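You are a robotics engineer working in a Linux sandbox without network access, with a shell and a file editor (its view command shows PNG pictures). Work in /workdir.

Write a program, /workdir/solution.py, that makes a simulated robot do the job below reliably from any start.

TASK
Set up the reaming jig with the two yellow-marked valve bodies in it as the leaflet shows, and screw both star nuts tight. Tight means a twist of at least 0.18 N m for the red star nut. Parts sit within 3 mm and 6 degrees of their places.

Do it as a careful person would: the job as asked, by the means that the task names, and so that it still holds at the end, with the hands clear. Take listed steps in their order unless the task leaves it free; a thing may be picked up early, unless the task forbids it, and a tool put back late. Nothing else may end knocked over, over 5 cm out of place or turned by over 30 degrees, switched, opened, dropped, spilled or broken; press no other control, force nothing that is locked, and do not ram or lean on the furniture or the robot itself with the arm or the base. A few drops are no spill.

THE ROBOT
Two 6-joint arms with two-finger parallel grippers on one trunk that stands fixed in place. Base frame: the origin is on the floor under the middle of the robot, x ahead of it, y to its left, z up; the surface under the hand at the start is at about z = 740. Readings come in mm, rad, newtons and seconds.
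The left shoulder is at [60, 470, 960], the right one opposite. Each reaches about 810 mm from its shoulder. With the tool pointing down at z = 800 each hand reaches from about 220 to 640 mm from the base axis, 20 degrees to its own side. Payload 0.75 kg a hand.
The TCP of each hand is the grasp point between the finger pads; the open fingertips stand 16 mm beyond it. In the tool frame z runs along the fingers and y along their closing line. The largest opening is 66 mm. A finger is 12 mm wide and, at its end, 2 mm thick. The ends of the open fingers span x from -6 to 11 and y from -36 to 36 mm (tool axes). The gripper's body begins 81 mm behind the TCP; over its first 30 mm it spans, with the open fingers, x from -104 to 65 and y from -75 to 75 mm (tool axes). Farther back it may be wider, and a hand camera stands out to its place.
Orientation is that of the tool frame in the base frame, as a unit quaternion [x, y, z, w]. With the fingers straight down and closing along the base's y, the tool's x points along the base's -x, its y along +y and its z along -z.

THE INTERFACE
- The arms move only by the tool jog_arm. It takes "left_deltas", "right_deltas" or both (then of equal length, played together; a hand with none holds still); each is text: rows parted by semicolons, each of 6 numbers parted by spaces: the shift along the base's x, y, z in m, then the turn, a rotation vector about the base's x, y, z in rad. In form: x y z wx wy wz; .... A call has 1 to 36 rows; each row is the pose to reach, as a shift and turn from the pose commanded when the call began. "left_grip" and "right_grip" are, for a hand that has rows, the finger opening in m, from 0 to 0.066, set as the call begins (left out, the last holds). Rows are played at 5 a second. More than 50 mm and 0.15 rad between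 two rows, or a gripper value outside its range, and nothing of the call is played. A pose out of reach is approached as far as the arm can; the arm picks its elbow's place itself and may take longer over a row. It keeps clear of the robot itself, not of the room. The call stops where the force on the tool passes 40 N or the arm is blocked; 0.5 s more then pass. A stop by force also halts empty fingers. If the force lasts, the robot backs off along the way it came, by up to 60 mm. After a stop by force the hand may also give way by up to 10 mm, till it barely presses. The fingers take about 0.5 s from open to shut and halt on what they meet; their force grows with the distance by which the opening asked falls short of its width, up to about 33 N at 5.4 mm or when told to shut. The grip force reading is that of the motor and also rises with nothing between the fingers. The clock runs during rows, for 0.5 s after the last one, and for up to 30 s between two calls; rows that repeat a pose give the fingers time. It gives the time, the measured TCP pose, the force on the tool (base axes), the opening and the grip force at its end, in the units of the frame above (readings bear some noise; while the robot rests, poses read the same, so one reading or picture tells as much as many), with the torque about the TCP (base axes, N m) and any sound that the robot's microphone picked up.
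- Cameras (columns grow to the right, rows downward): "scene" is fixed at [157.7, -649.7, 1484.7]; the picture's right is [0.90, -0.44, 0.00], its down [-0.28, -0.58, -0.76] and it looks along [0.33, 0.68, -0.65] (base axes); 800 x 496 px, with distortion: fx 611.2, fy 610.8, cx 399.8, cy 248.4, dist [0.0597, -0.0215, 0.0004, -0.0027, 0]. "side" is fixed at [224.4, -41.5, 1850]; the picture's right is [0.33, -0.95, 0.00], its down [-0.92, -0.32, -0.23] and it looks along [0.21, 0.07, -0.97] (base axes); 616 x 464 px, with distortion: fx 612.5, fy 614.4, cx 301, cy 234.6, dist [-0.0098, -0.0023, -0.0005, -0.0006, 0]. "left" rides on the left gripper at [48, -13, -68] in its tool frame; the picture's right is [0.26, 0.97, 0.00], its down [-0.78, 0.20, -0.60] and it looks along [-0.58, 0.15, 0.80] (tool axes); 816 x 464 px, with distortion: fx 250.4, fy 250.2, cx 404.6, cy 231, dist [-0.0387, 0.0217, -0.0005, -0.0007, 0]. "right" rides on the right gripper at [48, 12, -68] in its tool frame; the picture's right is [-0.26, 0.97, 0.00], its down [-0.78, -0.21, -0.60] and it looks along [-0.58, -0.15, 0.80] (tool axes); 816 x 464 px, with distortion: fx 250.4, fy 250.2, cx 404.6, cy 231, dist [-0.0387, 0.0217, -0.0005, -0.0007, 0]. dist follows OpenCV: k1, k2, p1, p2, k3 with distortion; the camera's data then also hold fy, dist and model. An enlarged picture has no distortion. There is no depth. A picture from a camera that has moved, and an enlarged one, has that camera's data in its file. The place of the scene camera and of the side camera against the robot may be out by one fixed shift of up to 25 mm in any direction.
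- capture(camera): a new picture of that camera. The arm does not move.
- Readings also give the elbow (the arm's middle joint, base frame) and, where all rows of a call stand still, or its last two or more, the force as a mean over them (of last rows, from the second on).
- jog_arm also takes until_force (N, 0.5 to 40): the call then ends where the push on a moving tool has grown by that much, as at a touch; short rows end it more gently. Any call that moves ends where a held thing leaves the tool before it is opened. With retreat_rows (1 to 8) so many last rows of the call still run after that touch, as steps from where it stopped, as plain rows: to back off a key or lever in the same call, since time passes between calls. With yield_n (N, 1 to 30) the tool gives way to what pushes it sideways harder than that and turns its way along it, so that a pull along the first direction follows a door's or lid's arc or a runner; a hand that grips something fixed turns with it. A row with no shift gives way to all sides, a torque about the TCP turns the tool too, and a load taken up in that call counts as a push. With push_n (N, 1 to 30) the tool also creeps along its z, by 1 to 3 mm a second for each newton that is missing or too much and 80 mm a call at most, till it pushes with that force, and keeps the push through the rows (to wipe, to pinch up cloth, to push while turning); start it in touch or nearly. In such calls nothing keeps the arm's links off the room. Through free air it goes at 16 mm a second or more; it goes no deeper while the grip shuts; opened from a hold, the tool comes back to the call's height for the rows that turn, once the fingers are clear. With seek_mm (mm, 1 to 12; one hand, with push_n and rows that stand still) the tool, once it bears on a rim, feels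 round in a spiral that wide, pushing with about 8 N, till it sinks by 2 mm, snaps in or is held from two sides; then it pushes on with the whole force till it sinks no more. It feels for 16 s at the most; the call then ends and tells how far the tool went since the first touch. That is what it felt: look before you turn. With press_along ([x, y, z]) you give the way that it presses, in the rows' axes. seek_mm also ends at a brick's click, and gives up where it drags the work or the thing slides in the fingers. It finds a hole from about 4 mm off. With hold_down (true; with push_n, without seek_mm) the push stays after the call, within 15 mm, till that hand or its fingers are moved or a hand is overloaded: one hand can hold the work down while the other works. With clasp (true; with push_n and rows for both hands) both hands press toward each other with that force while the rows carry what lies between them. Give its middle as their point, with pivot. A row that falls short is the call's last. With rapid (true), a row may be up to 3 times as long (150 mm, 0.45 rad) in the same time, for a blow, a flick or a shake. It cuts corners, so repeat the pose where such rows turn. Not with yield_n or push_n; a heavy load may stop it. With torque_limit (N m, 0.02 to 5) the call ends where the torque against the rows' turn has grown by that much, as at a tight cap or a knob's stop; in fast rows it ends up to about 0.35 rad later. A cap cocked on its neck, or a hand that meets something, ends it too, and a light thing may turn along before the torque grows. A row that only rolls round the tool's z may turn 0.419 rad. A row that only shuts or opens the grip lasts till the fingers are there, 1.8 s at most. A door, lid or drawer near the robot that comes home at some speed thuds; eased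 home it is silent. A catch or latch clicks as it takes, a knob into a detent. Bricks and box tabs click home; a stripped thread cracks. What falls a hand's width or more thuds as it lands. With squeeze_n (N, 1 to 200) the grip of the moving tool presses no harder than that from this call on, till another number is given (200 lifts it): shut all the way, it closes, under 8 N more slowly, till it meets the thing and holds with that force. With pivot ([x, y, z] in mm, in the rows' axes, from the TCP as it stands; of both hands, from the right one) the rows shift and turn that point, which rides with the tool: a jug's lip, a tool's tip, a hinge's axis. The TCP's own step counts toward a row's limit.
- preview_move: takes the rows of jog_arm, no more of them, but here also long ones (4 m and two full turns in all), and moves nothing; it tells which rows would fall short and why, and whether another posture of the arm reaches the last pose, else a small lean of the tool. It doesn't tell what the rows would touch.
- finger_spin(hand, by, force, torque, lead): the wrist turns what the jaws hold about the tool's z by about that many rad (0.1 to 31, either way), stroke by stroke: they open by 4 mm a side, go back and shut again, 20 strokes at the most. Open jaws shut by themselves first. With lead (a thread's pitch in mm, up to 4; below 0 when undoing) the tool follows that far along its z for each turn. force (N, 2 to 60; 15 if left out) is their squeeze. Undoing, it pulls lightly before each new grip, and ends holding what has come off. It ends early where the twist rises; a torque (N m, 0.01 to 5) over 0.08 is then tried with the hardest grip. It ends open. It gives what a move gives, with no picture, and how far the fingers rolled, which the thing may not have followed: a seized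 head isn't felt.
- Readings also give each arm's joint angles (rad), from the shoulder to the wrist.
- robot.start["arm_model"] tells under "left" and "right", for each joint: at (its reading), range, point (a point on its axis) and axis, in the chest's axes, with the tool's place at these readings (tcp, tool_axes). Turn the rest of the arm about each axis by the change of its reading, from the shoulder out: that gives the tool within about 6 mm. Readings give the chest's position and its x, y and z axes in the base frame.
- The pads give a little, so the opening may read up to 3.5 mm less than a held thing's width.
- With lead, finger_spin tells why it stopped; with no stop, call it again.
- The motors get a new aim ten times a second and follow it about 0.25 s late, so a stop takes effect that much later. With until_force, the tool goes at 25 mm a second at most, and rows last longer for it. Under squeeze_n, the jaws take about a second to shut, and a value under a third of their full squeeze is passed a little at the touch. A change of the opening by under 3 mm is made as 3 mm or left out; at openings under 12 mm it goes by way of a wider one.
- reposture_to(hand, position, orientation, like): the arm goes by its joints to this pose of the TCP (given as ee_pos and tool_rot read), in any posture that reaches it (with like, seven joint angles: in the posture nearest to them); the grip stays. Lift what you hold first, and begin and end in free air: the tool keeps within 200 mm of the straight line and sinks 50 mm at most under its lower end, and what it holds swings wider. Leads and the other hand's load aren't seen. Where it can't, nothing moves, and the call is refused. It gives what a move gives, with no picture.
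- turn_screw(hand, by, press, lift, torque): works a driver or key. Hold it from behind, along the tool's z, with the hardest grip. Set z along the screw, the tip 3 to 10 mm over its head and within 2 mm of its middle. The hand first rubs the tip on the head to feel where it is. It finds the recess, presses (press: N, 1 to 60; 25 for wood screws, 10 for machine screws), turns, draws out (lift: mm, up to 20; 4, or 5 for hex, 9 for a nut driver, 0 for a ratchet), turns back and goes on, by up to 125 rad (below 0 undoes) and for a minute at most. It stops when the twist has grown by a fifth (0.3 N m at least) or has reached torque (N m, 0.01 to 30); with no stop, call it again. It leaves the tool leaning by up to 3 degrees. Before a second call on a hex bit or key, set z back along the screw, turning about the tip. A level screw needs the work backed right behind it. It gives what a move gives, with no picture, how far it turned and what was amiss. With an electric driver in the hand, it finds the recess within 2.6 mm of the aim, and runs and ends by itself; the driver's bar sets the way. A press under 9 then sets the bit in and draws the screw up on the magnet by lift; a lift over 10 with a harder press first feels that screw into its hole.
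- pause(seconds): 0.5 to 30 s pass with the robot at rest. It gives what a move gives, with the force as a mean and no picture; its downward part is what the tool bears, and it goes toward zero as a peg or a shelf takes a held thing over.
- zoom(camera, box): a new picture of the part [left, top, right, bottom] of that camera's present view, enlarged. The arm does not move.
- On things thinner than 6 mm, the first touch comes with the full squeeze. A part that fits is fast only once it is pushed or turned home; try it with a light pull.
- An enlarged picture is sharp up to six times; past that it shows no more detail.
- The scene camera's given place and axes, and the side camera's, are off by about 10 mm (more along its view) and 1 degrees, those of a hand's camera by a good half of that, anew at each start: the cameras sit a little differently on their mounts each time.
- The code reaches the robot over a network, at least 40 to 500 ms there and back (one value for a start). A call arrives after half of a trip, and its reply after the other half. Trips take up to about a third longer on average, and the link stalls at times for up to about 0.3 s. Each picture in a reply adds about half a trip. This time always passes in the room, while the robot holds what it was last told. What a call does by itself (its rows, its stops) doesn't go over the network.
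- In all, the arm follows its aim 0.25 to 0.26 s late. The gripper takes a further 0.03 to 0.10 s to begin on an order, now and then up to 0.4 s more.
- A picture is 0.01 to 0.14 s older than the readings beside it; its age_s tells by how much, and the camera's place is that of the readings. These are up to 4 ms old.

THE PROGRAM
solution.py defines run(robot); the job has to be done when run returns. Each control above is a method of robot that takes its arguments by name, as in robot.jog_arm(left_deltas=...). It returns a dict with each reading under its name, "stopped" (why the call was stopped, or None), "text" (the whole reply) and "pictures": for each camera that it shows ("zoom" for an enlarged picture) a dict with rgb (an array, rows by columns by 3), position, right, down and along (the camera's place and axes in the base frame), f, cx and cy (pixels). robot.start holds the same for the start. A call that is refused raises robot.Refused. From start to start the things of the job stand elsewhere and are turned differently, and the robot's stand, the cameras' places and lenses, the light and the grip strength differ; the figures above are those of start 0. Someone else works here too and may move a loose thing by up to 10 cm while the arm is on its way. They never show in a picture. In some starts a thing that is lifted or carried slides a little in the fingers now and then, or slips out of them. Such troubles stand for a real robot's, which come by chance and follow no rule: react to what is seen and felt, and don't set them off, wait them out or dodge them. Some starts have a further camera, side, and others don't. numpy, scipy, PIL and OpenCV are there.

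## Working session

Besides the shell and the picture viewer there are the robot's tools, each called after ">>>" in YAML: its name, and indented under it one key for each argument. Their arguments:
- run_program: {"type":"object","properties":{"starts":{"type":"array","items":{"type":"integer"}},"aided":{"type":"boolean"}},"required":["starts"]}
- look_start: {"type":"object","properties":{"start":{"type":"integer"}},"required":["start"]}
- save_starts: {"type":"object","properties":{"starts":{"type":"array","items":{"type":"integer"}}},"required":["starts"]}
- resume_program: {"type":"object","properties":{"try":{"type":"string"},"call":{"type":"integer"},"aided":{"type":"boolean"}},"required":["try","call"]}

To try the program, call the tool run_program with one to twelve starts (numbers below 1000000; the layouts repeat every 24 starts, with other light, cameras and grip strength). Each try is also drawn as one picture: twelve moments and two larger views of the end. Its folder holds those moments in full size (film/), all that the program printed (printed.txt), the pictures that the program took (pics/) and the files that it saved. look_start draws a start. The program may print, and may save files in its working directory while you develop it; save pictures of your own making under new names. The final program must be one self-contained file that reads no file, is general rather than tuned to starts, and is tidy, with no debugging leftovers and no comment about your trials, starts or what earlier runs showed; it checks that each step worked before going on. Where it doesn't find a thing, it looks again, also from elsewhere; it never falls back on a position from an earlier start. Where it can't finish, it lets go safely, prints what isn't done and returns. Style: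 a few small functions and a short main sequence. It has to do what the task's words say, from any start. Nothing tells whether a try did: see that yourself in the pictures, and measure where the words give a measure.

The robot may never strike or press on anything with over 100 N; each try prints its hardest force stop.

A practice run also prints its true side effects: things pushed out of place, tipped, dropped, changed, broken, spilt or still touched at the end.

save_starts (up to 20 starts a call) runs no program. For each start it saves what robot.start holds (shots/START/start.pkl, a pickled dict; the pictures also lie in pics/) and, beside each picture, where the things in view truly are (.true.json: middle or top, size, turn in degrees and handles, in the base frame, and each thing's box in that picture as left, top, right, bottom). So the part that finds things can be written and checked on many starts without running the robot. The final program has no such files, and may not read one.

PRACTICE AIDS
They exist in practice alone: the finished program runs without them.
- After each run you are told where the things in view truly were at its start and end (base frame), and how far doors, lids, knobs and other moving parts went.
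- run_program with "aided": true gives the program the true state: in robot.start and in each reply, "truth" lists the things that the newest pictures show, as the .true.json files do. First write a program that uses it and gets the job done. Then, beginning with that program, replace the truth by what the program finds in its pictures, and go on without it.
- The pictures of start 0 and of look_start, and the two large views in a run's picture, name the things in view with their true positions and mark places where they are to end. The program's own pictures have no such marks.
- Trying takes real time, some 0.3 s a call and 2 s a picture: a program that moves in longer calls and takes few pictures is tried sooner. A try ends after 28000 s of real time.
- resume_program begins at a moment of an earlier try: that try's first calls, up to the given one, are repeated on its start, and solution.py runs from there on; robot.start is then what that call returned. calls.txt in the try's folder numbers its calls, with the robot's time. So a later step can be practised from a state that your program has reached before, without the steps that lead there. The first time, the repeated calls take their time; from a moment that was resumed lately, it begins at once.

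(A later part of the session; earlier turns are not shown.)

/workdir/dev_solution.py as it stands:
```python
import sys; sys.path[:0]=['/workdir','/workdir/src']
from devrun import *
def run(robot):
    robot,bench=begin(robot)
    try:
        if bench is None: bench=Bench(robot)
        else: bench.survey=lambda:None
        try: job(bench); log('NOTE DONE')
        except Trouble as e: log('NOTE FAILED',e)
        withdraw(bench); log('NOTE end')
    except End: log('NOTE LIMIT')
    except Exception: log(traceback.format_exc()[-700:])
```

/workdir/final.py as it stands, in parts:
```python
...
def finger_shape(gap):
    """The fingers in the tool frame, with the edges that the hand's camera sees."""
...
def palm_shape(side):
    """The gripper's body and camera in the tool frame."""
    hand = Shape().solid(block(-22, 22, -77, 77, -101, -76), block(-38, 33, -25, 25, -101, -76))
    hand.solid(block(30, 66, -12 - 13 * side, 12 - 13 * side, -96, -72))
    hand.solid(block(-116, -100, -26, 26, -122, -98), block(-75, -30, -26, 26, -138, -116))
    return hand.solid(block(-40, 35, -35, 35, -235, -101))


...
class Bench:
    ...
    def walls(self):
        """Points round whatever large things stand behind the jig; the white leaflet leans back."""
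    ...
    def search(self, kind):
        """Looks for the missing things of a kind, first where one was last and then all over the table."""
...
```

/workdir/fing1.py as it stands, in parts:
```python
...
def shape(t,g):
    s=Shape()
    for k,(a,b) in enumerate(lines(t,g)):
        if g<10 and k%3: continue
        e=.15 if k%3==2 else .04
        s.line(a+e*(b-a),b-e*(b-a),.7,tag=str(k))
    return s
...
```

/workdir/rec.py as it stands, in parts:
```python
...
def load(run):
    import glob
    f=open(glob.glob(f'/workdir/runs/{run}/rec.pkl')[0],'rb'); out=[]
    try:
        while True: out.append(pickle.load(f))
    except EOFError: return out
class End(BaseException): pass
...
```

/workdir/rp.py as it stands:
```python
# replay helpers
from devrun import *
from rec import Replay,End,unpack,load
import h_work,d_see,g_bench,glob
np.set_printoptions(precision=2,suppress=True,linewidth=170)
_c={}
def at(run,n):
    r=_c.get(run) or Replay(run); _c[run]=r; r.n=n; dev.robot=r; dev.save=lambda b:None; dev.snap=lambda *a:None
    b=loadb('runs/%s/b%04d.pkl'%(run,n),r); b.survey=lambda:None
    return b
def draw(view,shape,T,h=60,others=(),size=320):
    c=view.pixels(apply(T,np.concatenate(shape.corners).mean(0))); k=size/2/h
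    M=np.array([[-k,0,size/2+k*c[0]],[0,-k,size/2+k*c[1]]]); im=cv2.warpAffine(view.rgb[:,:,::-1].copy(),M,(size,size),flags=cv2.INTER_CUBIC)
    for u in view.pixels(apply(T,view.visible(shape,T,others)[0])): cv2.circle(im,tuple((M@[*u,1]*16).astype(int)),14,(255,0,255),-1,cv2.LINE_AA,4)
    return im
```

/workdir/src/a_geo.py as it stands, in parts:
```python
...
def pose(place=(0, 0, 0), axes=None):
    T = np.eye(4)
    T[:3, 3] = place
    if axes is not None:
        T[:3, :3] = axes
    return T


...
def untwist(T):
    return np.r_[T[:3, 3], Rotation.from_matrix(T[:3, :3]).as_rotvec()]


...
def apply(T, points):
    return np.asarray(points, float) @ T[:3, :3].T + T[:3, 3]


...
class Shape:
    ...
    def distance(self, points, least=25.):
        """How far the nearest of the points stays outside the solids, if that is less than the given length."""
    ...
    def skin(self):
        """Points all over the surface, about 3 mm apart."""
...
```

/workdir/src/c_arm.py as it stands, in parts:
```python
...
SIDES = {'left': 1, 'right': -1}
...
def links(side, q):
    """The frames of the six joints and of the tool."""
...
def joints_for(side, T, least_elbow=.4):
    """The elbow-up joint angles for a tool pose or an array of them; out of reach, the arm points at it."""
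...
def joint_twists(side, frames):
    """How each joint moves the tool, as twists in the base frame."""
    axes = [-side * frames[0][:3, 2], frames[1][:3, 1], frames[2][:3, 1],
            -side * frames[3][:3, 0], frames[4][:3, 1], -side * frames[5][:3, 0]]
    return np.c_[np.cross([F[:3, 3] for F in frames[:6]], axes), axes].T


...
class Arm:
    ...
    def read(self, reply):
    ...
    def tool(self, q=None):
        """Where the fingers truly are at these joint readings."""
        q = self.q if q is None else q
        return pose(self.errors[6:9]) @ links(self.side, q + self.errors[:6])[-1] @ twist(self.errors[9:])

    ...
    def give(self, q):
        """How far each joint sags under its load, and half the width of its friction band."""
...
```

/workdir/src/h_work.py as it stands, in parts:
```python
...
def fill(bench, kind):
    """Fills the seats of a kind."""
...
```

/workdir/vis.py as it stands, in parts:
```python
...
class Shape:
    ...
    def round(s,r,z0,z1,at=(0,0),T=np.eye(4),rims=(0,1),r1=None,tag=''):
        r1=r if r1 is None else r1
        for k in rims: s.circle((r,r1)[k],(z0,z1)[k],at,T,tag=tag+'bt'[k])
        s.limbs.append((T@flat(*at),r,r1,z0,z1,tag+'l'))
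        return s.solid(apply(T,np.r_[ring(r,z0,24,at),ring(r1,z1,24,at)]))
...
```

```bash
cd /workdir; cat > t52.py <<'E'
# rows of one call against the bench's things: t52.py run bcall call KIND
from rp import *
import sys,c_arm
dev.quiet=True
run,n,call,kind=sys.argv[1],int(sys.argv[2]),int(sys.argv[3]),getattr(h_work,sys.argv[4])
b=at(run,n); r=dev.robot
old=Arm.follow
def follow(arm,path,*a,**k):
    if r.n==call-1:
        print('start',arm.tool()[:3,3],'q',arm.q)
        oldplay=Arm.play
        def play(arm,aims,*a,**k):
            for i,q in enumerate(aims):
                q=q+arm.give(q)[0]; T=arm.tool(q); place=T@arm.grasp if arm.held else None
                def near(f):
                    ds=[(f(apply(t.place,t.kind.shape.skin())),t.kind.name) for t in (b.jig,*b.things)]+[(f(b.walls()),'wall')]
                    d,nm=min(ds); return '%5.1f %-12s'%(d,nm)
                print(i+1,T[:3,3].round(),q.round(2),'held',near(lambda P:arm.held.kind.shape.distance(apply(inv(place),P),60)) if arm.held else '','low %.0f'%apply(place,arm.held.kind.corners)[:,2].min() if arm.held else '',
                  'hand',near(lambda P:min(palm_shape(arm.side).distance(apply(inv(T),P),60),finger_shape(round(arm.gap)).distance(apply(inv(T),P),60))))
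            raise End()
        Arm.play=play
    return old(arm,path,*a,**k)
Arm.follow=follow
try:
    for _ in range(3):
        fill(b,kind)
except End: pass
E
ls runs/042_start320/b0[23]*; python t52.py 042_start320 283 294 VALVE 2>&1 | cut -c1-200;  python t52.py 042_start320 326 340 VALVE 2>&1 | cut -c1-200; ls runs/041_start229/b0[23]*
```

```text
runs/042_start320/b0233.pkl
runs/042_start320/b0260.pkl
runs/042_start320/b0305.pkl
runs/042_start320/b0326.pkl
runs/042_start320/b0340.pkl
runs/042_start320/b0394.pkl
Traceback (most recent call last):
  File "/workdir/t52.py", line 6, in <module>
    b=at(run,n); r=dev.robot
  File "/workdir/rp.py", line 9, in at
    b=loadb('runs/%s/b%04d.pkl'%(run,n),r); b.survey=lambda:None
  File "/workdir/devrun.py", line 25, in loadb
    b=pickle.load(open(path,'rb'))
                  ~~~~^^^^^^^^^^^
FileNotFoundError: [Errno 2] No such file or directory: 'runs/042_start320/b0283.pkl'
start [ 718.66 -216.15  809.71] q [0.32 1.12 0.75 0.38 0.5  2.51]
1 [ 717. -217.  839.] [0.32 1.06 0.77 0.37 0.53 2.53] held  60.0 bridge plate low 786 hand  43.5 guide bush  
2 [ 705. -204.  845.] [0.34 1.03 0.81 0.41 0.55 2.46] held  60.0 bridge plate low 792 hand  50.0 guide bush  
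3 [ 691. -195.  845.] [0.35 1.   0.86 0.45 0.57 2.4 ] held  60.0 bridge plate low 791 hand  57.2 guide bush  
4 [ 676. -186.  844.] [0.36 0.97 0.91 0.5  0.58 2.33] held  60.0 bridge plate low 790 hand  60.0 bridge plate
5 [ 660. -178.  844.] [0.37 0.94 0.96 0.54 0.6  2.27] held  60.0 bridge plate low 789 hand  60.0 bridge plate
6 [ 644. -169.  841.] [0.39 0.91 1.01 0.59 0.61 2.2 ] held  48.0 washer       low 786 hand  60.0 bridge plate
7 [ 628. -162.  838.] [0.4  0.89 1.07 0.63 0.62 2.13] held  32.3 washer       low 783 hand  60.0 bridge plate
8 [ 611. -155.  835.] [0.41 0.87 1.12 0.68 0.63 2.05] held  32.1 washer       low 781 hand  60.0 bridge plate
9 [ 594. -148.  833.] [0.42 0.84 1.17 0.73 0.63 1.98] held  32.0 jig          low 779 hand  56.2 guide pillar
10 [ 577. -142.  847.] [0.43 0.79 1.22 0.75 0.67 1.94] held  32.4 jig          low 793 hand  43.6 guide pillar
11 [ 560. -136.  848.] [0.45 0.77 1.27 0.8  0.68 1.88] held  24.6 guide pillar low 794 hand  42.2 guide pillar
12 [ 543. -130.  849.] [0.46 0.74 1.32 0.84 0.69 1.81] held  17.8 star nut     low 796 hand  42.6 guide pillar
13 [ 526. -125.  850.] [0.47 0.71 1.37 0.89 0.7  1.74] held  20.3 guide pillar low 798 hand  42.1 guide pillar
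14 [ 509. -121.  852.] [0.48 0.69 1.43 0.93 0.71 1.67] held  26.2 guide pillar low 800 hand  41.2 guide pillar
15 [ 491. -117.  852.] [0.49 0.66 1.48 0.98 0.71 1.6 ] held  28.6 jig          low 800 hand  51.9 guide pillar
16 [ 474. -114.  851.] [0.51 0.64 1.53 1.03 0.72 1.53] held  24.1 star nut     low 801 hand  60.0 bridge plate
17 [ 458. -111.  851.] [0.52 0.62 1.58 1.09 0.72 1.45] held  36.5 star nut     low 801 hand  60.0 bridge plate
18 [ 441. -109.  851.] [0.53 0.6  1.64 1.14 0.73 1.37] held  37.4 jig          low 801 hand  60.0 bridge plate
19 [ 441. -109.  851.] [0.53 0.6  1.64 1.14 0.73 1.37] held  37.4 jig          low 801 hand  60.0 bridge plate
runs/041_start229/b0219.pkl
runs/041_start229/b0249.pkl
runs/041_start229/b0294.pkl
runs/041_start229/b0342.pkl
runs/041_start229/b0364.pkl
runs/041_start229/b0386.pkl
```

```bash
cd /workdir; sed -i 's/        fill(b,kind)/        build(b,PILLAR) if kind is PILLAR else 0; fill(b,VALVE)/' t52.py; (python t52.py 042_start320 260 294 PILLAR 2>&1 | cut -c1-200 | head -14 > o1.txt &  python t52.py 041_start229 294 332 PILLAR 2>&1 | cut -c1-200 | head -14 > o2.txt; wait); cat o1.txt o2.txt; python - <<'E'
from rec import load
for run,n in (('042_start320',294),('042_start320',340),('041_start229',332)):
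    L=load(run); print(L[n][2]['text'][:1500]); print()
E
```

```text
start [635.37  32.09 811.11] q [ 0.57  1.11  0.72  0.21  0.58 -0.22]
1 [634.  31. 839.] [ 0.58  1.05  0.74  0.2   0.61 -0.21] held  27.2 jig          low 787 hand  45.2 jig         
2 [633.  32. 856.] [ 0.58  1.02  0.74  0.19  0.64 -0.21] held  31.9 vee block    low 805 hand  56.4 jig         
3 [631.  40. 862.] [ 0.56  0.99  0.77  0.21  0.66 -0.26] held  33.8 vee block    low 810 hand  50.4 jig         
4 [629.  49. 868.] [ 0.55  0.96  0.8   0.24  0.68 -0.3 ] held  38.1 vee block    low 815 hand  47.0 jig         
5 [624.  62. 867.] [ 0.53  0.93  0.85  0.27  0.71 -0.4 ] held  38.5 vee block    low 814 hand  41.3 jig         
6 [616.  76. 876.] [ 0.51  0.88  0.91  0.31  0.75 -0.48] held  39.6 vee block    low 821 hand  36.4 jig         
7 [607.  90. 889.] [ 0.49  0.82  0.96  0.34  0.79 -0.56] held  43.0 vee block    low 834 hand  41.0 jig         
8 [598. 104. 903.] [ 0.47  0.76  1.01  0.37  0.84 -0.64] held  48.3 jig          low 847 hand  60.0 bridge plate
9 [587. 117. 916.] [ 0.45  0.71  1.06  0.4   0.89 -0.71] held  32.7 jig          low 860 hand  60.0 bridge plate
10 [576. 131. 930.] [ 0.43  0.65  1.11  0.43  0.93 -0.79] held  19.9 jig          low 874 hand  60.0 bridge plate
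11 [564. 143. 943.] [ 0.41  0.6   1.16  0.46  0.97 -0.85] held  23.5 jig          low 887 hand  60.0 bridge plate
12 [551. 156. 957.] [ 0.38  0.54  1.21  0.48  1.02 -0.92] held  24.2 jig          low 900 hand  60.0 bridge plate
13 [538. 167. 956.] [ 0.36  0.5   1.29  0.52  1.02 -1.01] held  22.5 jig          low 899 hand  60.0 bridge plate
start [617.44  -9.42 816.22] q [ 0.72  1.09  0.75 -0.32  0.6   0.54]
1 [616.  -7. 845.] [ 0.73  1.04  0.76 -0.31  0.63  0.52] held  31.9 jig          low 789 hand  31.2 jig         
2 [615.  -8. 862.] [ 0.73  1.01  0.76 -0.3   0.66  0.51] held  44.7 jig          low 805 hand  31.0 jig         
3 [601.  -3. 872.] [ 0.74  0.98  0.77 -0.23  0.71  0.39] held  35.1 jig          low 815 hand  33.0 jig         
4 [593.  -0. 877.] [ 0.74  0.96  0.77 -0.2   0.73  0.33] held  33.2 jig          low 819 hand  34.4 jig         
5 [586.   2. 882.] [ 0.75  0.94  0.78 -0.17  0.76  0.28] held  33.4 vee block    low 824 hand  36.0 jig         
6 [571.   8. 881.] [ 0.76  0.93  0.79 -0.11  0.79  0.17] held  29.9 vee block    low 822 hand  40.6 jig         
7 [556.  14. 881.] [ 0.77  0.92  0.8  -0.05  0.82  0.07] held  21.4 vee block    low 820 hand  46.6 jig         
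8 [540.  21. 887.] [ 0.78  0.9   0.8   0.    0.86 -0.04] held  26.8 vee block    low 825 hand  53.4 jig         
9 [525.  28. 887.] [ 0.79  0.9   0.8   0.06  0.9  -0.14] held  24.7 vee block    low 824 hand  52.7 jig         
10 [509.  35. 887.] [ 0.81  0.89  0.8   0.11  0.93 -0.24] held  28.1 vee block    low 823 hand  55.2 jig         
11 [493.  42. 887.] [ 0.82  0.89  0.8   0.17  0.96 -0.34] held  32.8 vee block    low 823 hand  58.0 jig         
12 [478.  49. 887.] [ 0.83  0.89  0.8   0.22  0.99 -0.44] held  30.4 jig          low 823 hand  57.0 jig         
13 [462.  57. 885.] [ 0.84  0.89  0.81  0.28  1.01 -0.53] held  32.8 jig          low 822 hand  52.1 jig         
t: 572.2
left_ee_pos: [645.7, 85.9, 803.8]
left_tool_rot: [0.323, 0.89, -0.128, 0.294]
left_wrist_force: [-7.2, 4.5, -1.0]
left_wrist_torque: [0.04, 0.08, 0.0]
left_finger_gap: 26.7
left_grasp_force: 30.2
left_joint angles: [0.543, 1.089, 0.0, 0.766, 0.216, 0.658, -0.283]
left_elbow: [310.9, 318.1, 1045.9]
right_ee_pos: [289.8, -479.5, 1019.9]
right_tool_rot: [-0.002, 1.0, -0.001, 0.004]
right_wrist_force: [-0.9, -0.2, -0.2]
right_wrist_torque: [0.0, 0.0, 0.03]
right_finger_gap: 65.9
right_grasp_force: 0.0
right_joint angles: [-0.04, -0.422, 0.0, 2.122, -0.002, 1.436, -0.044]
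right_elbow: [-9.0, -467.0, 1257.8]
left joints allow a turn about the tool's z of: [2.793, -3.316]
chest position: [-0.1, -0.0, 959.9]
chest axes: [[1.0, 0.0, -0.0001], [0.0, 1.0, 0.0], [0.0001, 0.0, 1.0]]
stops so far: 1, the hardest at 40 N
stopped in row 5 (left hand): the force on the tool passed its limit at 40 N (the readings are from after the stop); the commanded pose is now the measured one

t: 672.3
left_ee_pos: [301.2, 497.6, 1017.2]
left_tool_rot: [-0.006, 0.999, -0.031, 0.02]
left_wrist_force: [-0.1, 0.2, 0.9]
left_wrist_torque: [0.0, 0.13, -0.01]
left_finger_gap: 35.4
left_grasp_force: 0.0
left_joint angles: [-0.169, -0.394, 0.0, 2.11, 0.068, 1.398, -0.169]
left_elbow: [1.2, 460.1, 1260.1]
right_ee_pos: [502.3, -114.0, 801.2]
right_tool_rot: [0.734, 0.58, 0.249, -0.252]
right_wrist_force: [-4.8, -2.9, 0.1]
right_wrist_torque: [0.05, 0.08, 0.02]
right_finger_gap: 26.7
right_grasp_force: 27.1
right_joint angles: [0.483, 0.752, 0.0, 1.492, 1.002, 0.712, 1.559]
right_elbow: [280.0, -355.2, 1137.9]
right joints allow a turn about the tool's z of: [1.396, -4.538]
chest position: [-0.1, -0.0, 959.9]
chest axes: [[1.0, 0.0, 0.0], [0.0, 1.0, 0.0], [0.0, 0.0, 1.0]]
stops so far: 2, the hardest at 40 N
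stopped in row 18 (right hand): the arm was blocked; the commanded pose is now the measured one

t: 724.2
left_ee_pos: [295.4, 472.7, 1017.6]
left_tool_rot: [0.0, 1.0, 0.002, -0.015]
left_wrist_force: [-0.8, -0.1, -0.3]
left_wrist_torque: [0.03, 0.0, 0.01]
left_finger_gap: 19.2
left_grasp_force: 0.0
left_joint angles: [-0.009, -0.379, 0.0, 2.094, -0.003, 1.454, -0.009]
left_elbow: [5.1, 470.0, 1261.1]
right_ee_pos: [592.0, -28.9, 805.8]
right_tool_rot: [-0.24, 0.924, 0.072, 0.289]
right_wrist_force: [-2.1, -2.4, -2.0]
right_wrist_torque: [-0.02, 0.09, -0.02]
right_finger_gap: 26.8
right_grasp_force: 25.1
right_joint angles: [0.731, 1.066, 0.0, 0.784, -0.204, 0.709, 0.339]
right_elbow: [277.0, -275.2, 1053.0]
right joints allow a turn about the tool's z of: [2.618, -3.316]
chest position: [-0.0, -0.0, 959.9]
chest axes: [[1.0, 0.0, 0.0], [0.0, 1.0, 0.0], [0.0, 0.0, 1.0]]
stops so far: 1, the hardest at 40 N
stopped in row 6 (right hand): the force on the tool passed its limit at 40 N (the readings are from after the stop); the commanded pose is now the measured one
```

```bash
cd /workdir; cat > t53.py <<'E'
# shoulder lag at the end of calls, from reconstructed aims
import sys; sys.path[:0]=['/workdir','/workdir/src']
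from c_arm import *
from rec import load
import glob,pickle
rows=[]
for f in sorted(glob.glob('runs/04[12]_*')):
    run=f.split('/')[1]; L=load(run); aim={'left':None,'right':None}; prev=L[0][2]
    for n,(name,k,r) in enumerate(L):
        if name=='reposture_to': aim[k['hand']]=pose(k['position'],Rotation.from_quat(k['orientation']).as_matrix())
        elif name=='jog_arm':
            h='left' if 'left_deltas' in k else 'right'; s=SIDES[h]
            if r['stopped'] or 'out of reach' in r['text']: aim={'left':None,'right':None}
            elif aim[h] is not None:
                R=np.array([x.split() for x in k[h+'_deltas'].split(';')],float)
                Ts=[aim[h]]+[pose(aim[h][:3,3]+1000*x[:3],Rotation.from_rotvec(x[3:]).as_matrix()@aim[h][:3,:3]) for x in R]
                Q=np.array([joints_for(s,T) for T in Ts]); aim[h]=Ts[-1]
                q=np.delete(r[h+'_joint angles'],2); q0=np.delete(prev[h+'_joint angles'],2)
                rows.append((run,n,Q,q0,q,r['t']-prev['t'],r[h+'_finger_gap'],r[h+'_grasp_force'],s))
        if 't' in r and name!='capture': prev=r
pickle.dump(rows,open('lag.pkl','wb')); print(len(rows))
E
time python t53.py; python - <<'E'
import sys; sys.path[:0]=['/workdir','/workdir/src']
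from c_arm import *
import pickle
rows=pickle.load(open('lag.pkl','rb'))
out=[]
for run,n,Q,q0,q,dt,gap,gf,s in rows:
    d=np.diff(Q[:,1])
    if q0[1]-q[1]>.02 and d.max()<.01:
        F=links(s,q); at=[f[:3,3] for f in F]; rad=lambda p:np.hypot(p[0]-60,p[1]-470*s)
        tq=(7.8*rad((at[1]+at[2])/2)+7.4*rad((at[2]+at[3])/2)+8.3*rad(apply(F[6],(-12,0,-120))))/1000
        out.append((tq,q[1]-Q[-1,1],-d[-4:].sum()/.8,-(Q[-1,1]-Q[0,1])/len(d)*5,gf>10,gap,n,run))
for lo,hi in ((3,5),(5,6),(6,7),(7,7.5),(7.5,8),(8,8.5),(8.5,9),(9,12)):
    for vlo,vhi in ((0,.06),(.06,.12),(.12,.2),(.2,1)):
        x=[o[1] for o in out if lo<=o[0]<hi and vlo<=o[3]<vhi]
        if x: print('tq',lo,hi,'v',vlo,vhi,len(x),np.percentile(x,[5,50,95,100]).round(3))
print(sorted([(round(o[1],3),round(o[0],1),round(o[3],2),o[4],o[5],o[6],o[7]) for o in out])[-12:])
E
```

```text
18374
tq 3 5 v 0 0.06 1 [0.014 0.014 0.014 0.014]
tq 3 5 v 0.06 0.12 39 [0.011 0.019 0.029 0.035]
tq 3 5 v 0.12 0.2 178 [0.014 0.019 0.024 0.032]
tq 3 5 v 0.2 1 6 [0.013 0.019 0.023 0.023]
tq 5 6 v 0 0.06 1 [0.031 0.031 0.031 0.031]
tq 5 6 v 0.06 0.12 59 [0.026 0.029 0.034 0.04 ]
tq 5 6 v 0.12 0.2 30 [0.024 0.028 0.034 0.034]
tq 5 6 v 0.2 1 2 [0.023 0.024 0.026 0.026]
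tq 6 7 v 0 0.06 2 [0.029 0.031 0.033 0.033]
tq 6 7 v 0.06 0.12 204 [0.027 0.033 0.041 0.045]
tq 6 7 v 0.12 0.2 27 [0.028 0.033 0.039 0.04 ]
tq 6 7 v 0.2 1 4 [0.032 0.034 0.036 0.036]
tq 7 7.5 v 0 0.06 67 [0.029 0.033 0.04  0.044]
tq 7 7.5 v 0.06 0.12 155 [0.032 0.036 0.042 0.047]
tq 7 7.5 v 0.12 0.2 17 [0.031 0.038 0.041 0.043]
tq 7.5 8 v 0 0.06 33 [0.029 0.037 0.043 0.044]
tq 7.5 8 v 0.06 0.12 151 [0.034 0.039 0.045 0.049]
tq 7.5 8 v 0.12 0.2 14 [0.034 0.037 0.04  0.041]
tq 8 8.5 v 0 0.06 101 [0.031 0.039 0.046 0.051]
tq 8 8.5 v 0.06 0.12 179 [0.036 0.041 0.047 0.057]
tq 8 8.5 v 0.12 0.2 21 [0.034 0.04  0.046 0.051]
tq 8.5 9 v 0 0.06 180 [0.033 0.041 0.049 0.056]
tq 8.5 9 v 0.06 0.12 195 [0.036 0.043 0.049 0.055]
tq 8.5 9 v 0.12 0.2 29 [0.034 0.039 0.046 0.054]
tq 9 12 v 0 0.06 151 [0.035 0.045 0.056 0.062]
tq 9 12 v 0.06 0.12 225 [0.037 0.045 0.055 0.064]
tq 9 12 v 0.12 0.2 13 [0.038 0.041 0.046 0.046]
[(np.float64(0.057), np.float64(8.3), np.float64(0.08), True, 39.6, 435, '041_start189'), (np.float64(0.057), np.float64(9.1), np.float64(0.08), True, 27.4, 324, '042_start316'), (np.float64(0.057), np.float64(9.3), np.float64(0.05), True, 27.2, 328, '042_start312'), (np.float64(0.057), np.float64(9.6), np.float64(0.07), True, 27.6, 42, '042_start314'), (np.float64(0.058), np.float64(9.2), np.float64(0.05), True, 40.4, 569, '041_start173'), (np.float64(0.059), np.float64(9.2), np.float64(0.06), False, 21.7, 210, '041_start224'), (np.float64(0.059), np.float64(9.2), np.float64(0.08), True, 26.8, 445, '041_start224'), (np.float64(0.059), np.float64(9.3), np.float64(0.07), True, 27.5, 413, '041_start223'), (np.float64(0.059), np.float64(9.7), np.float64(0.07), True, 26.8, 422, '041_start224'), (np.float64(0.061), np.float64(9.1), np.float64(0.07), True, 27.6, 378, '041_start183'),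 (np.float64(0.062), np.float64(9.8), np.float64(0.06), True, 26.7, 293, '042_start320'), (np.float64(0.064), np.float64(9.7), np.float64(0.08), True, 27.0, 339, '042_start320')]
real	0m23.595s
user	0m19.872s
sys	0m1.161s
```

```bash
cd /workdir; cat > t54.py <<'E'
# shoulder lag at stops in mid-call
import sys; sys.path[:0]=['/workdir','/workdir/src']
from c_arm import *
from rec import load
import glob,pickle,re,os
np.set_printoptions(precision=3,suppress=True,linewidth=200)
for f in sorted(glob.glob('runs/03[4-8]_*')+glob.glob('runs/04[012]_*')):
    run=f.split('/')[1]
    if not os.path.exists(f+'/rec.pkl') or 'stopped in' not in open(f+'/log.txt').read(): continue
    L=load(run); aim={'left':None,'right':None}; prev=L[0][2]
    for n,(name,k,r) in enumerate(L):
        if name=='reposture_to': aim[k['hand']]=pose(k['position'],Rotation.from_quat(k['orientation']).as_matrix())
        elif name=='jog_arm':
            h='left' if 'left_deltas' in k else 'right'; s=SIDES[h]
            if aim[h] is not None:
                R=np.array([x.split() for x in k[h+'_deltas'].split(';')],float)
                Ts=[aim[h]]+[pose(aim[h][:3,3]+1000*x[:3],Rotation.from_rotvec(x[3:]).as_matrix()@aim[h][:3,:3]) for x in R]
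                Q=np.array([joints_for(s,T) for T in Ts]); aim[h]=Ts[-1]
                if r['stopped']:
                    q=np.delete(r[h+'_joint angles'],2); q0=np.delete(prev[h+'_joint angles'],2)
                    row=int(re.search(r'row (\d+)',r['stopped'])[1])
                    F=links(s,q); at=[f[:3,3] for f in F]; rad=lambda p:np.hypot(p[0]-60,p[1]-470*s)
                    tq=(7.8*rad((at[1]+at[2])/2)+7.4*rad((at[2]+at[3])/2)+8.3*rad(apply(F[6],(-12,0,-120))))/1000
                    if Q[row,1]<Q[0,1]-.03: print(run,n,'row',row,'of',len(R),'tq %.1f'%tq,'q2 moved %.3f asked %.3f'%(q0[1]-q[1],Q[0,1]-Q[row,1]),'lag',q-Q[row],'v2 %.2f'%((Q[max(row-3,0),1]-Q[row,1])/.6),r['stopped'].split(': ')[1][:18],'gap',prev[h+'_finger_gap'])
            if r['stopped'] or 'out of reach' in r['text']: aim={'left':None,'right':None}
        if 't' in r and name!='capture': prev=r
E
time python t54.py
```

```text
036_start128 251 row 7 of 24 tq 9.6 q2 moved 0.066 asked 0.219 lag [ 0.039  0.205 -0.081 -0.053 -0.079  0.145] v2 0.18 the force on the t gap 26.7
036_start136 41 row 4 of 4 tq 7.1 q2 moved 0.051 asked 0.076 lag [-0.005  0.033  0.013  0.003  0.001 -0.001] v2 0.08 the held thing lef gap 29.4
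036_start136 148 row 4 of 4 tq 6.5 q2 moved 0.048 asked 0.074 lag [-0.002  0.035  0.012 -0.002 -0.003 -0.001] v2 0.08 the held thing lef gap 13.7
037_start165 226 row 5 of 5 tq 8.5 q2 moved 0.044 asked 0.038 lag [ 0.002  0.038  0.019 -0.    -0.002 -0.002] v2 0.03 the held thing lef gap 11.0
037_start165 361 row 11 of 36 tq 9.0 q2 moved 0.168 asked 0.172 lag [ 0.011  0.065  0.006 -0.021 -0.042 -0.067] v2 0.09 the held thing lef gap 26.9
038_start172 455 row 4 of 4 tq 9.2 q2 moved 0.036 asked 0.037 lag [-0.002  0.041  0.015  0.003 -0.    -0.001] v2 0.04 the held thing lef gap 27.6
038_start173 233 row 5 of 5 tq 8.6 q2 moved 0.047 asked 0.079 lag [-0.003  0.04  -0.001 -0.007  0.003  0.005] v2 0.07 the held thing lef gap 29.4
038_start176 270 row 6 of 36 tq 9.5 q2 moved 0.024 asked 0.136 lag [ 0.021  0.173 -0.041 -0.06  -0.078 -0.238] v2 0.11 the force on the t gap 27.4
038_start180 437 row 5 of 30 tq 7.7 q2 moved 0.088 asked 0.073 lag [ 0.004  0.037  0.021 -0.001 -0.009 -0.031] v2 0.04 the held thing lef gap 39.6
038_start181 718 row 11 of 27 tq 7.0 q2 moved 0.168 asked 0.167 lag [-0.003  0.038  0.003  0.006 -0.008  0.022] v2 0.11 the held thing lef gap 32.4
038_start186 350 row 4 of 18 tq 8.1 q2 moved 0.054 asked 0.048 lag [-0.011  0.033  0.001 -0.004  0.004  0.022] v2 0.04 the held thing lef gap 27.5
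038_start188 265 row 4 of 4 tq 5.4 q2 moved 0.060 asked 0.080 lag [ 0.     0.029  0.009  0.    -0.002 -0.002] v2 0.09 the held thing lef gap 26.8
038_start188 431 row 5 of 5 tq 9.2 q2 moved 0.036 asked 0.072 lag [ 0.001  0.047  0.002 -0.007  0.002  0.01 ] v2 0.06 the held thing lef gap 28.3
038_start188 556 row 7 of 20 tq 7.9 q2 moved 0.101 asked 0.103 lag [ 0.011  0.042  0.005 -0.001 -0.005  0.004] v2 0.07 the held thing lef gap 22.3
038_start188 576 row 4 of 17 tq 8.0 q2 moved 0.069 asked 0.079 lag [ 0.013  0.049  0.01   0.    -0.013  0.009] v2 0.08 the held thing lef gap 22.6
038_start188 631 row 8 of 15 tq 8.7 q2 moved 0.174 asked 0.178 lag [-0.005  0.047 -0.009  0.007  0.011 -0.01 ] v2 0.10 the held thing lef gap 31.9
040_start219 43 row 4 of 4 tq 5.8 q2 moved 0.064 asked 0.085 lag [-0.002  0.025 -0.002 -0.004 -0.002 -0.   ] v2 0.09 the held thing lef gap 29.2
040_start219 522 row 5 of 5 tq 8.3 q2 moved 0.042 asked 0.073 lag [-0.004  0.038  0.006 -0.     0.006 -0.002] v2 0.06 the held thing lef gap 22.6
040_start221 182 row 5 of 28 tq 8.7 q2 moved 0.059 asked 0.055 lag [ 0.004  0.046 -0.001  0.021  0.022  0.084] v2 0.02 the held thing lef gap 13.9
040_start221 244 row 24 of 28 tq 7.8 q2 moved 0.362 asked 0.344 lag [-0.005  0.04  -0.02  -0.027 -0.027  0.118] v2 0.05 the held thing lef gap 29.4
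041_start173 161 row 4 of 4 tq 9.5 q2 moved 0.038 asked 0.040 lag [-0.001  0.044  0.008 -0.004 -0.001 -0.   ] v2 0.04 the held thing lef gap 29.4
041_start173 433 row 3 of 36 tq 7.7 q2 moved 0.075 asked 0.037 lag [-0.005  0.007  0.019 -0.003  0.002 -0.021] v2 0.06 the held thing lef gap 27.4
041_start223 459 row 1 of 17 tq 6.1 q2 moved 0.008 asked 0.037 lag [ 0.002  0.057  0.013 -0.011 -0.031  0.016] v2 0.06 the held thing lef gap 29.6
041_start229 332 row 6 of 26 tq 9.6 q2 moved 0.023 asked 0.137 lag [-0.03   0.166 -0.002 -0.094 -0.073  0.168] v2 0.08 the force on the t gap 26.8
041_start247 200 row 5 of 5 tq 9.4 q2 moved 0.033 asked 0.068 lag [-0.001  0.048 -0.004  0.001  0.003 -0.005] v2 0.06 the held thing lef gap 13.8
042_start314 225 row 4 of 27 tq 9.4 q2 moved 0.081 asked 0.081 lag [-0.003  0.047  0.002  0.005 -0.004 -0.009] v2 0.10 the held thing lef gap 22.4
042_start314 429 row 4 of 4 tq 6.1 q2 moved 0.058 asked 0.076 lag [ 0.004  0.03   0.012 -0.011 -0.004  0.008] v2 0.08 the held thing lef gap 27.9
042_start320 294 row 5 of 24 tq 9.7 q2 moved 0.018 asked 0.143 lag [ 0.013  0.187 -0.073 -0.061 -0.046  0.112] v2 0.15 the force on the t gap 26.7
042_start320 340 row 18 of 19 tq 7.9 q2 moved 0.367 asked 0.481 lag [-0.047  0.178 -0.137 -0.141 -0.019  0.185] v2 0.10 the arm was blocke gap 27.0
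042_start321 42 row 4 of 24 tq 7.0 q2 moved 0.068 asked 0.032 lag [-0.002  0.001  0.036 -0.031 -0.018  0.058] v2 -0.03 the held thing lef gap 29.4
real	0m25.233s
user	0m22.024s
sys	0m1.442s
```

```bash
cd /workdir; cat > solution.py <<'E'
def run(robot):
    def show(tag, r):
        print(tag, r['t'], r['left_ee_pos'], r['left_joint angles'], r['left_wrist_force'], r['stopped'])
    def go(dz, n):
        return robot.jog_arm(left_deltas='; '.join('0 0 %.5f 0 0 0' % (dz * (k + 1) / n / 1000) for k in range(n)))
    show('start', robot.start)
    show('pause', robot.pause(seconds=1))
    for n in (2, 4, 8):
        show('up%d' % n, go(60, n))
        for _ in range(4):
            show('  pause', robot.pause(seconds=.5))
        show('down', go(-75, 8))
        show('up', go(15, 3))
E
```

```text
(no output)
```

>>> resume_program:
  try: "042_start320"
  call: 293

```text
start 320: the program ran to its end; ended at 604 s after 22 calls; force stops 0; side effects: rj body0 is still touched; picture: runs/043_start320/film.png
truly, at the start (base frame, mm): black vee block middle [459.0, 187.0, 753.0], turned -26.0 degrees; black vee block middle [624.0, 406.0, 753.0], turned -20.0 degrees; black vee block middle [461.0, 111.0, 753.0], turned 148.0 degrees; black vee block middle [491.0, 496.0, 753.0], turned -75.0 degrees; black vee block middle [651.0, 100.0, 753.0], turned -54.0 degrees; black vee block middle [673.0, 339.0, 753.0], turned 38.0 degrees; blue bridge plate middle [385.0, 36.0, 746.0], turned -93.0 degrees; yellow-marked valve body middle [657.0, 39.0, 765.0], turned 4.0 degrees; guide pillar middle [517.0, 354.0, 789.0], turned -120.0 degrees; knurled guide bush middle [612.0, -267.0, 751.0], turned 105.0 degrees; thick brass washer middle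 [597.0, -177.0, 744.0], turned -129.0 degrees; yellow-marked valve body middle [755.0, -189.0, 765.0], turned 95.0 degrees; guide pillar middle [491.0, 310.0, 789.0], turned -120.0 degrees; knurled guide bush middle [467.0, -264.0, 751.0], turned 31.0 degrees; thick brass washer middle [493.0, -186.0, 744.0], turned 51.0 degrees; red star nut middle [388.0, -263.0, 750.0], turned -106.0 degrees
truly, at the end (base frame, mm): black vee block middle [570.0, 177.0, 766.0], turned -180.0 degrees; black vee block middle [570.0, 123.0, 766.0], turned -180.0 degrees; black vee block middle [543.0, 50.0, 766.0], turned -90.0 degrees; black vee block middle [570.0, 23.0, 766.0], turned 0.0 degrees; black vee block middle [543.0, 150.0, 766.0], turned -90.0 degrees; black vee block middle [570.0, 77.0, 766.0], turned 0.0 degrees; blue bridge plate middle [385.0, 36.0, 746.0], turned -93.0 degrees; yellow-marked valve body middle [658.0, 35.0, 795.0], turned 4.0 degrees; guide pillar middle [570.0, 232.0, 791.0], turned 165.0 degrees; knurled guide bush middle [612.0, -267.0, 751.0], turned 105.0 degrees; thick brass washer middle [597.0, -177.0, 744.0], turned -129.0 degrees; yellow-marked valve body middle [755.0, -189.0, 765.0], turned 95.0 degrees; guide pillar middle [570.0, -32.0, 791.0], turned -75.0 degrees; knurled guide bush middle [467.0, -264.0, 751.0], turned 31.0 degrees; thick brass washer middle [493.0, -186.0, 744.0], turned 51.0 degrees; red star nut middle [388.0, -263.0, 750.0], turned -106.0 degrees
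start 569.8 [651.5, 60.9, 817.8] [0.574, 1.107, 0.0, 0.723, 0.206, 0.583, -0.223] [5.7, -3.7, -5.4] None
pause 571.6 [651.6, 60.9, 818.8] [0.574, 1.105, 0.0, 0.723, 0.206, 0.583, -0.223] [5.2, -4.2, -5.2] None
up2 572.9 [652.7, 59.8, 857.8] [0.572, 1.089, 0.0, 0.611, 0.173, 0.738, -0.183] [7.9, -5.2, -8.0] None
  pause 574.2 [653.0, 59.8, 859.8] [0.572, 1.087, 0.0, 0.606, 0.173, 0.744, -0.182] [6.9, -4.5, -6.7] None
  pause 575.5 [653.3, 59.9, 860.9] [0.572, 1.086, 0.0, 0.606, 0.173, 0.744, -0.182] [7.5, -5.0, -7.4] None
  pause 576.8 [653.5, 59.4, 862.2] [0.572, 1.086, 0.0, 0.606, 0.173, 0.744, -0.182] [8.8, -3.8, -8.0] None
  pause 578.1 [653.5, 59.3, 863.0] [0.572, 1.084, 0.0, 0.604, 0.173, 0.744, -0.182] [7.5, -4.9, -7.5] None
down 580.5 [655.2, 58.9, 830.2] [0.574, 1.091, 0.0, 0.73, 0.213, 0.557, -0.232] [2.7, -1.5, -0.9] None
up 581.9 [652.1, 60.8, 826.3] [0.574, 1.089, 0.0, 0.733, 0.209, 0.578, -0.229] [2.8, -1.2, -3.8] None
up4 583.5 [652.5, 60.5, 873.7] [0.572, 1.047, 0.0, 0.648, 0.173, 0.723, -0.183] [1.6, -1.1, -5.4] None
  pause 584.8 [652.9, 60.2, 877.4] [0.572, 1.044, 0.0, 0.646, 0.173, 0.724, -0.183] [8.1, -5.5, -4.9] None
  pause 586.1 [652.8, 60.3, 877.8] [0.572, 1.042, 0.0, 0.646, 0.173, 0.724, -0.183] [8.3, -5.6, -4.6] None
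  pause 587.4 [653.1, 60.0, 878.5] [0.572, 1.042, 0.0, 0.646, 0.173, 0.724, -0.183] [8.8, -5.0, -3.9] None
  pause 588.7 [653.0, 59.9, 879.0] [0.572, 1.04, 0.0, 0.646, 0.173, 0.724, -0.183] [7.4, -5.1, -4.0] None
down 591.1 [655.1, 58.1, 831.6] [0.574, 1.087, 0.0, 0.731, 0.218, 0.557, -0.241] [0.6, -1.9, 0.9] None
up 592.5 [652.0, 60.2, 826.6] [0.574, 1.087, 0.0, 0.737, 0.213, 0.572, -0.234] [6.3, -5.3, -3.8] None
up8 594.9 [653.3, 60.1, 874.6] [0.572, 1.052, 0.0, 0.635, 0.171, 0.73, -0.18] [0.6, -0.5, -5.4] None
  pause 596.2 [653.9, 59.7, 877.8] [0.572, 1.051, 0.0, 0.628, 0.171, 0.733, -0.18] [1.1, -0.4, -4.8] None
  pause 597.6 [653.9, 59.4, 878.8] [0.572, 1.051, 0.0, 0.627, 0.171, 0.733, -0.18] [3.3, -1.6, -4.7] None
  pause 598.9 [654.0, 59.2, 879.5] [0.572, 1.051, 0.0, 0.627, 0.171, 0.733, -0.18] [3.3, -1.7, -5.0] None
  pause 600.2 [654.1, 59.2, 880.0] [0.572, 1.049, 0.0, 0.627, 0.171, 0.733, -0.18] [2.4, -1.2, -3.8] None
down 602.6 [656.3, 57.5, 831.5] [0.574, 1.096, 0.0, 0.714, 0.213, 0.565, -0.232] [0.4, -0.4, -0.1] None
up 604.0 [653.8, 58.7, 828.7] [0.574, 1.096, 0.0, 0.714, 0.209, 0.583, -0.229] [5.7, -3.1, -4.3] None
```

```bash
cd /workdir; cat > solution.py <<'E'
import sys,pickle; sys.path[:0]=['/workdir','/workdir/src']
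from c_arm import *
np.set_printoptions(precision=3,suppress=True,linewidth=200)
def run(robot):
    aim=[r for r in pickle.load(open('/workdir/lag.pkl','rb')) if r[0]=='042_start320' and r[1]==293][0][2][-1]
    state={'aim':aim}
    def go(tag,dq,n,hold=1):
        a=state['aim']; b=a+np.array(dq); S=links(1,a)[-1]; rows=[]
        for k in list(range(1,n+1))+[n]*hold:
            T=links(1,a+(b-a)*k/n)[-1]; rows.append(' '.join('%.6f'%v for v in np.r_[(T[:3,3]-S[:3,3])/1000,untwist(T@inv(S))[3:]]))
        r=robot.jog_arm(left_deltas='; '.join(rows)); state['aim']=b
        q=np.delete(r['left_joint angles'],2)
        print(tag,r['t'],'z',r['left_ee_pos'][2],'aim',b[1:3],'lag',q-b,r['left_wrist_force'],r['stopped'],'reach' in r['text'])
    go('rest',[0]*6,1)
    for k in range(4): go('sh',[0,-.03,0,0,0,0],1)
    go('yaw',[.02,0,0,0,0,0],1); go('yaw',[-.02,0,0,0,0,0],1)
    go('fold',[0,0,.03,0,0,0],1); go('fold',[0,0,.03,0,0,0],1); go('unfold',[0,0,-.06,0,0,0],2)
    go('down',[0,.15,0,0,0,0],6)
    go('fast',[0,-.15,0,0,0,0],3); go('rest',[0]*6,1)
    go('down',[0,.15,0,0,0,0],6)
    go('slow',[0,-.15,0,0,0,0],12); go('rest',[0]*6,1)
    go('down',[0,.15,0,0,0,0],6)
    for k in range(5): go('sh',[0,-.03,0,0,0,0],1)
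E
```

```text
(no output)
```

>>> resume_program:
  try: "042_start320"
  call: 293

```text
start 320: the program ran to its end; ended at 603 s after 22 calls; force stops 0; side effects: rj body0 is still touched; picture: runs/044_start320/film.png
truly, at the start (base frame, mm): black vee block middle [459.0, 187.0, 753.0], turned -26.0 degrees; black vee block middle [624.0, 406.0, 753.0], turned -20.0 degrees; black vee block middle [461.0, 111.0, 753.0], turned 148.0 degrees; black vee block middle [491.0, 496.0, 753.0], turned -75.0 degrees; black vee block middle [651.0, 100.0, 753.0], turned -54.0 degrees; black vee block middle [673.0, 339.0, 753.0], turned 38.0 degrees; blue bridge plate middle [385.0, 36.0, 746.0], turned -93.0 degrees; yellow-marked valve body middle [657.0, 39.0, 765.0], turned 4.0 degrees; guide pillar middle [517.0, 354.0, 789.0], turned -120.0 degrees; knurled guide bush middle [612.0, -267.0, 751.0], turned 105.0 degrees; thick brass washer middle [597.0, -177.0, 744.0], turned -129.0 degrees; yellow-marked valve body middle [755.0, -189.0, 765.0], turned 95.0 degrees; guide pillar middle [491.0, 310.0, 789.0], turned -120.0 degrees; knurled guide bush middle [467.0, -264.0, 751.0], turned 31.0 degrees; thick brass washer middle [493.0, -186.0, 744.0], turned 51.0 degrees; red star nut middle [388.0, -263.0, 750.0], turned -106.0 degrees
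truly, at the end (base frame, mm): black vee block middle [570.0, 177.0, 766.0], turned -180.0 degrees; black vee block middle [570.0, 123.0, 766.0], turned -180.0 degrees; black vee block middle [543.0, 50.0, 766.0], turned -90.0 degrees; black vee block middle [570.0, 23.0, 766.0], turned 0.0 degrees; black vee block middle [543.0, 150.0, 766.0], turned -90.0 degrees; black vee block middle [570.0, 77.0, 766.0], turned 0.0 degrees; blue bridge plate middle [385.0, 36.0, 746.0], turned -93.0 degrees; yellow-marked valve body middle [650.0, 46.0, 766.0], turned 5.0 degrees; guide pillar middle [570.0, 232.0, 791.0], turned 165.0 degrees; knurled guide bush middle [612.0, -267.0, 751.0], turned 105.0 degrees; thick brass washer middle [597.0, -177.0, 744.0], turned -129.0 degrees; yellow-marked valve body middle [755.0, -189.0, 765.0], turned 95.0 degrees; guide pillar middle [570.0, -32.0, 791.0], turned -75.0 degrees; knurled guide bush middle [467.0, -264.0, 751.0], turned 31.0 degrees; thick brass washer middle [493.0, -186.0, 744.0], turned 51.0 degrees; red star nut middle [388.0, -263.0, 750.0], turned -106.0 degrees
2, -5.2] None False
sh 572.4 z 820.7 aim [1.015 0.729] lag [-0.002  0.086 -0.003  0.001  0.012 -0.006] [15.1, -9.8, -9.3] None False
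sh 573.7 z 821.0 aim [0.985 0.729] lag [-0.002  0.115 -0.001  0.006  0.01  -0.011] [25.1, -15.6, -12.5] None False
sh 575.2 z 822.1 aim [0.955 0.729] lag [-0.002  0.145 -0.003 -0.003  0.01  -0.002] [1.0, -0.5, -1.7] stopped in row 2 (left hand): the arm was blocked; the commanded pose is now the measured one False
sh 576.4 z 820.5 aim [0.925 0.729] lag [-0.002  0.171  0.008  0.004  0.009 -0.011] [11.6, -6.7, -5.4] None False
yaw 577.7 z 820.1 aim [0.925 0.729] lag [-0.001  0.161  0.03   0.004 -0.005 -0.011] [9.8, -6.7, -5.7] None False
yaw 578.9 z 819.9 aim [0.925 0.729] lag [-0.005  0.159  0.035  0.013 -0.009 -0.023] [10.7, -6.5, -5.4] None False
fold 580.1 z 817.5 aim [0.925 0.759] lag [-0.005  0.157  0.005 -0.003  0.01  -0.004] [-4.4, 3.5, -3.7] None False
fold 581.4 z 814.1 aim [0.925 0.789] lag [-0.007  0.159 -0.021 -0.001  0.021 -0.006] [5.4, -2.7, -1.6] None False
unfold 582.8 z 824.4 aim [0.925 0.729] lag [-0.007  0.155  0.021  0.004  0.014 -0.013] [0.0, 0.0, -4.2] None False
down 584.8 z 798.5 aim [1.075 0.729] lag [-0.007  0.115 -0.115 -0.006  0.051  0.005] [-3.8, 2.4, 18.9] None True
fast 586.5 z 800.0 aim [0.925 0.729] lag [-0.007  0.187  0.035  0.011 -0.014 -0.022] [29.3, -18.4, -8.4] None False
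rest 587.7 z 800.0 aim [0.925 0.729] lag [-0.007  0.185  0.041  0.011 -0.016 -0.02 ] [27.8, -17.2, -11.3] None False
down 589.9 z 797.4 aim [1.075 0.729] lag [-0.007  0.108 -0.097 -0.001  0.033 -0.001] [-7.0, 4.6, 19.8] None False
slow 593.4 z 834.2 aim [0.925 0.729] lag [-0.004  0.141  0.027 -0.001 -0.004 -0.009] [7.3, -4.8, -5.7] None False
rest 594.6 z 834.8 aim [0.925 0.729] lag [-0.004  0.141  0.027 -0.001 -0.004 -0.009] [6.1, -4.6, -5.2] None False
down 596.8 z 796.5 aim [1.075 0.729] lag [-0.004  0.112 -0.097 -0.001  0.035 -0.002] [-10.6, 7.1, 20.0] None False
sh 598.0 z 796.9 aim [1.045 0.729] lag [-0.004  0.14  -0.097 -0.001  0.037 -0.002] [3.1, -2.0, 10.5] None False
sh 599.2 z 797.1 aim [1.015 0.729] lag [-0.004  0.142 -0.041  0.006  0.012 -0.008] [10.3, -6.2, 3.1] None False
sh 600.4 z 797.3 aim [0.985 0.729] lag [-0.004  0.146  0.004  0.003  0.005 -0.008] [10.9, -6.7, -4.6] None False
sh 601.7 z 801.4 aim [0.955 0.729] lag [-0.004  0.155  0.032  0.004 -0.004 -0.011] [13.5, -8.5, -7.4] None False
sh 602.9 z 797.7 aim [0.925 0.729] lag [-0.007  0.18   0.058  0.011 -0.026 -0.013] [31.8, -18.7, -12.1] None False
```

```bash
cd /workdir; cp dev_solution.py solution.py; cat > t55.py <<'E'
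import sys; sys.path[:0]=['/workdir','/workdir/src']
from c_arm import *
import pickle,re,glob
rows={(r[0],r[1]):r for r in pickle.load(open('lag.pkl','rb'))}
W={'valve':2.,'bridge':3.4,'vee':.7,'guide':.7,'washer':.3,'star':.3}
out=[]
for f in sorted(glob.glob('runs/04[12]_*/log.txt')):
    run=f.split('/')[1]
    for l in open(f):
        w=l.split()
        if ' MOVE ' in l: kind=w[3]
        if ' gripped ' in l and (run,int(w[0])+1) in rows:
            _,n,Q,q0,q,dt,gap,gf,s=rows[run,int(w[0])+1]
            F=links(s,q0); at=[x[:3,3] for x in F]; tw=joint_twists(s,F)
            tq=sum(-w_/1000*(tw[2]+tw[3]*p[1]-tw[4]*p[0])[1] for p,w_ in (((at[1]+at[2])/2,7.8),((at[2]+at[3])/2,7.4),(apply(F[6],(-12,0,-120)),8.3),(at[6],W[kind])))
            out.append((tq,kind,run,n,q[1]-Q[-1,1],q0[1]-q[1],q0[2]))
for o in sorted(out)[-40:]: print('%.2f %s %s %d lag %.3f (static %.3f) moved %.3f q3 %.2f'%(*o[:5],o[0]*.00425+.004,*o[5:]))
E
python t55.py
```

```text
10.18 vee 041_start183 42 lag 0.052 (static 0.047) moved 0.042 q3 0.84
10.19 vee 041_start255 42 lag 0.047 (static 0.047) moved 0.047 q3 0.83
10.19 vee 041_start231 40 lag 0.050 (static 0.047) moved 0.043 q3 0.83
10.21 vee 042_start323 183 lag 0.048 (static 0.047) moved 0.045 q3 0.78
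10.21 valve 042_start314 379 lag 0.052 (static 0.047) moved 0.033 q3 1.06
10.28 valve 041_start224 776 lag 0.048 (static 0.048) moved 0.033 q3 1.00
10.31 valve 041_start224 587 lag 0.056 (static 0.048) moved 0.028 q3 0.99
10.34 valve 041_start231 449 lag 0.048 (static 0.048) moved 0.037 q3 0.86
10.34 valve 041_start255 389 lag 0.048 (static 0.048) moved 0.024 q3 0.86
10.37 valve 041_start183 378 lag 0.061 (static 0.048) moved 0.021 q3 0.84
10.46 valve 042_start315 330 lag 0.056 (static 0.048) moved 0.023 q3 0.91
10.46 valve 042_start312 277 lag 0.056 (static 0.048) moved 0.026 q3 0.98
10.48 valve 042_start316 300 lag 0.054 (static 0.049) moved 0.031 q3 0.80
10.49 valve 042_start313 254 lag 0.047 (static 0.049) moved 0.038 q3 0.96
10.51 valve 042_start316 324 lag 0.057 (static 0.049) moved 0.033 q3 0.97
10.52 valve 041_start236 305 lag 0.040 (static 0.049) moved 0.039 q3 0.90
10.55 valve 041_start260 366 lag 0.055 (static 0.049) moved 0.035 q3 0.88
10.56 valve 041_start224 445 lag 0.059 (static 0.049) moved 0.031 q3 0.98
10.64 bridge 042_start314 402 lag 0.055 (static 0.049) moved 0.038 q3 1.21
10.65 valve 042_start320 382 lag 0.053 (static 0.049) moved 0.028 q3 0.96
10.68 valve 042_start312 328 lag 0.057 (static 0.049) moved 0.026 q3 0.85
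10.69 valve 041_start247 429 lag 0.050 (static 0.049) moved 0.041 q3 0.89
10.70 valve 041_start223 413 lag 0.059 (static 0.049) moved 0.026 q3 0.88
10.70 valve 042_start319 450 lag 0.053 (static 0.049) moved 0.038 q3 0.87
10.72 valve 042_start315 355 lag 0.056 (static 0.050) moved 0.033 q3 0.89
10.73 valve 041_start260 299 lag 0.056 (static 0.050) moved 0.032 q3 0.89
10.73 valve 041_start236 239 lag 0.055 (static 0.050) moved 0.033 q3 0.89
10.74 valve 041_start189 390 lag 0.053 (static 0.050) moved 0.039 q3 0.84
10.87 valve 041_start260 343 lag 0.055 (static 0.050) moved 0.032 q3 0.81
10.88 valve 041_start236 282 lag 0.056 (static 0.050) moved 0.035 q3 0.80
10.98 valve 042_start321 318 lag 0.045 (static 0.051) moved 0.042 q3 0.77
11.01 valve 042_start314 42 lag 0.057 (static 0.051) moved 0.036 q3 0.79
11.09 bridge 041_start224 731 lag 0.056 (static 0.051) moved 0.056 q3 0.94
11.10 valve 041_start224 279 lag 0.054 (static 0.051) moved 0.037 q3 0.71
11.10 valve 042_start320 339 lag 0.064 (static 0.051) moved 0.024 q3 0.77
11.12 valve 041_start224 422 lag 0.059 (static 0.051) moved 0.029 q3 0.75
11.14 bridge 041_start224 540 lag 0.046 (static 0.051) moved 0.063 q3 0.91
11.18 valve 041_start229 331 lag 0.052 (static 0.052) moved 0.037 q3 0.75
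11.24 valve 042_start320 293 lag 0.062 (static 0.052) moved 0.031 q3 0.73
11.42 bridge 041_start173 569 lag 0.058 (static 0.053) moved 0.049 q3 0.82
```

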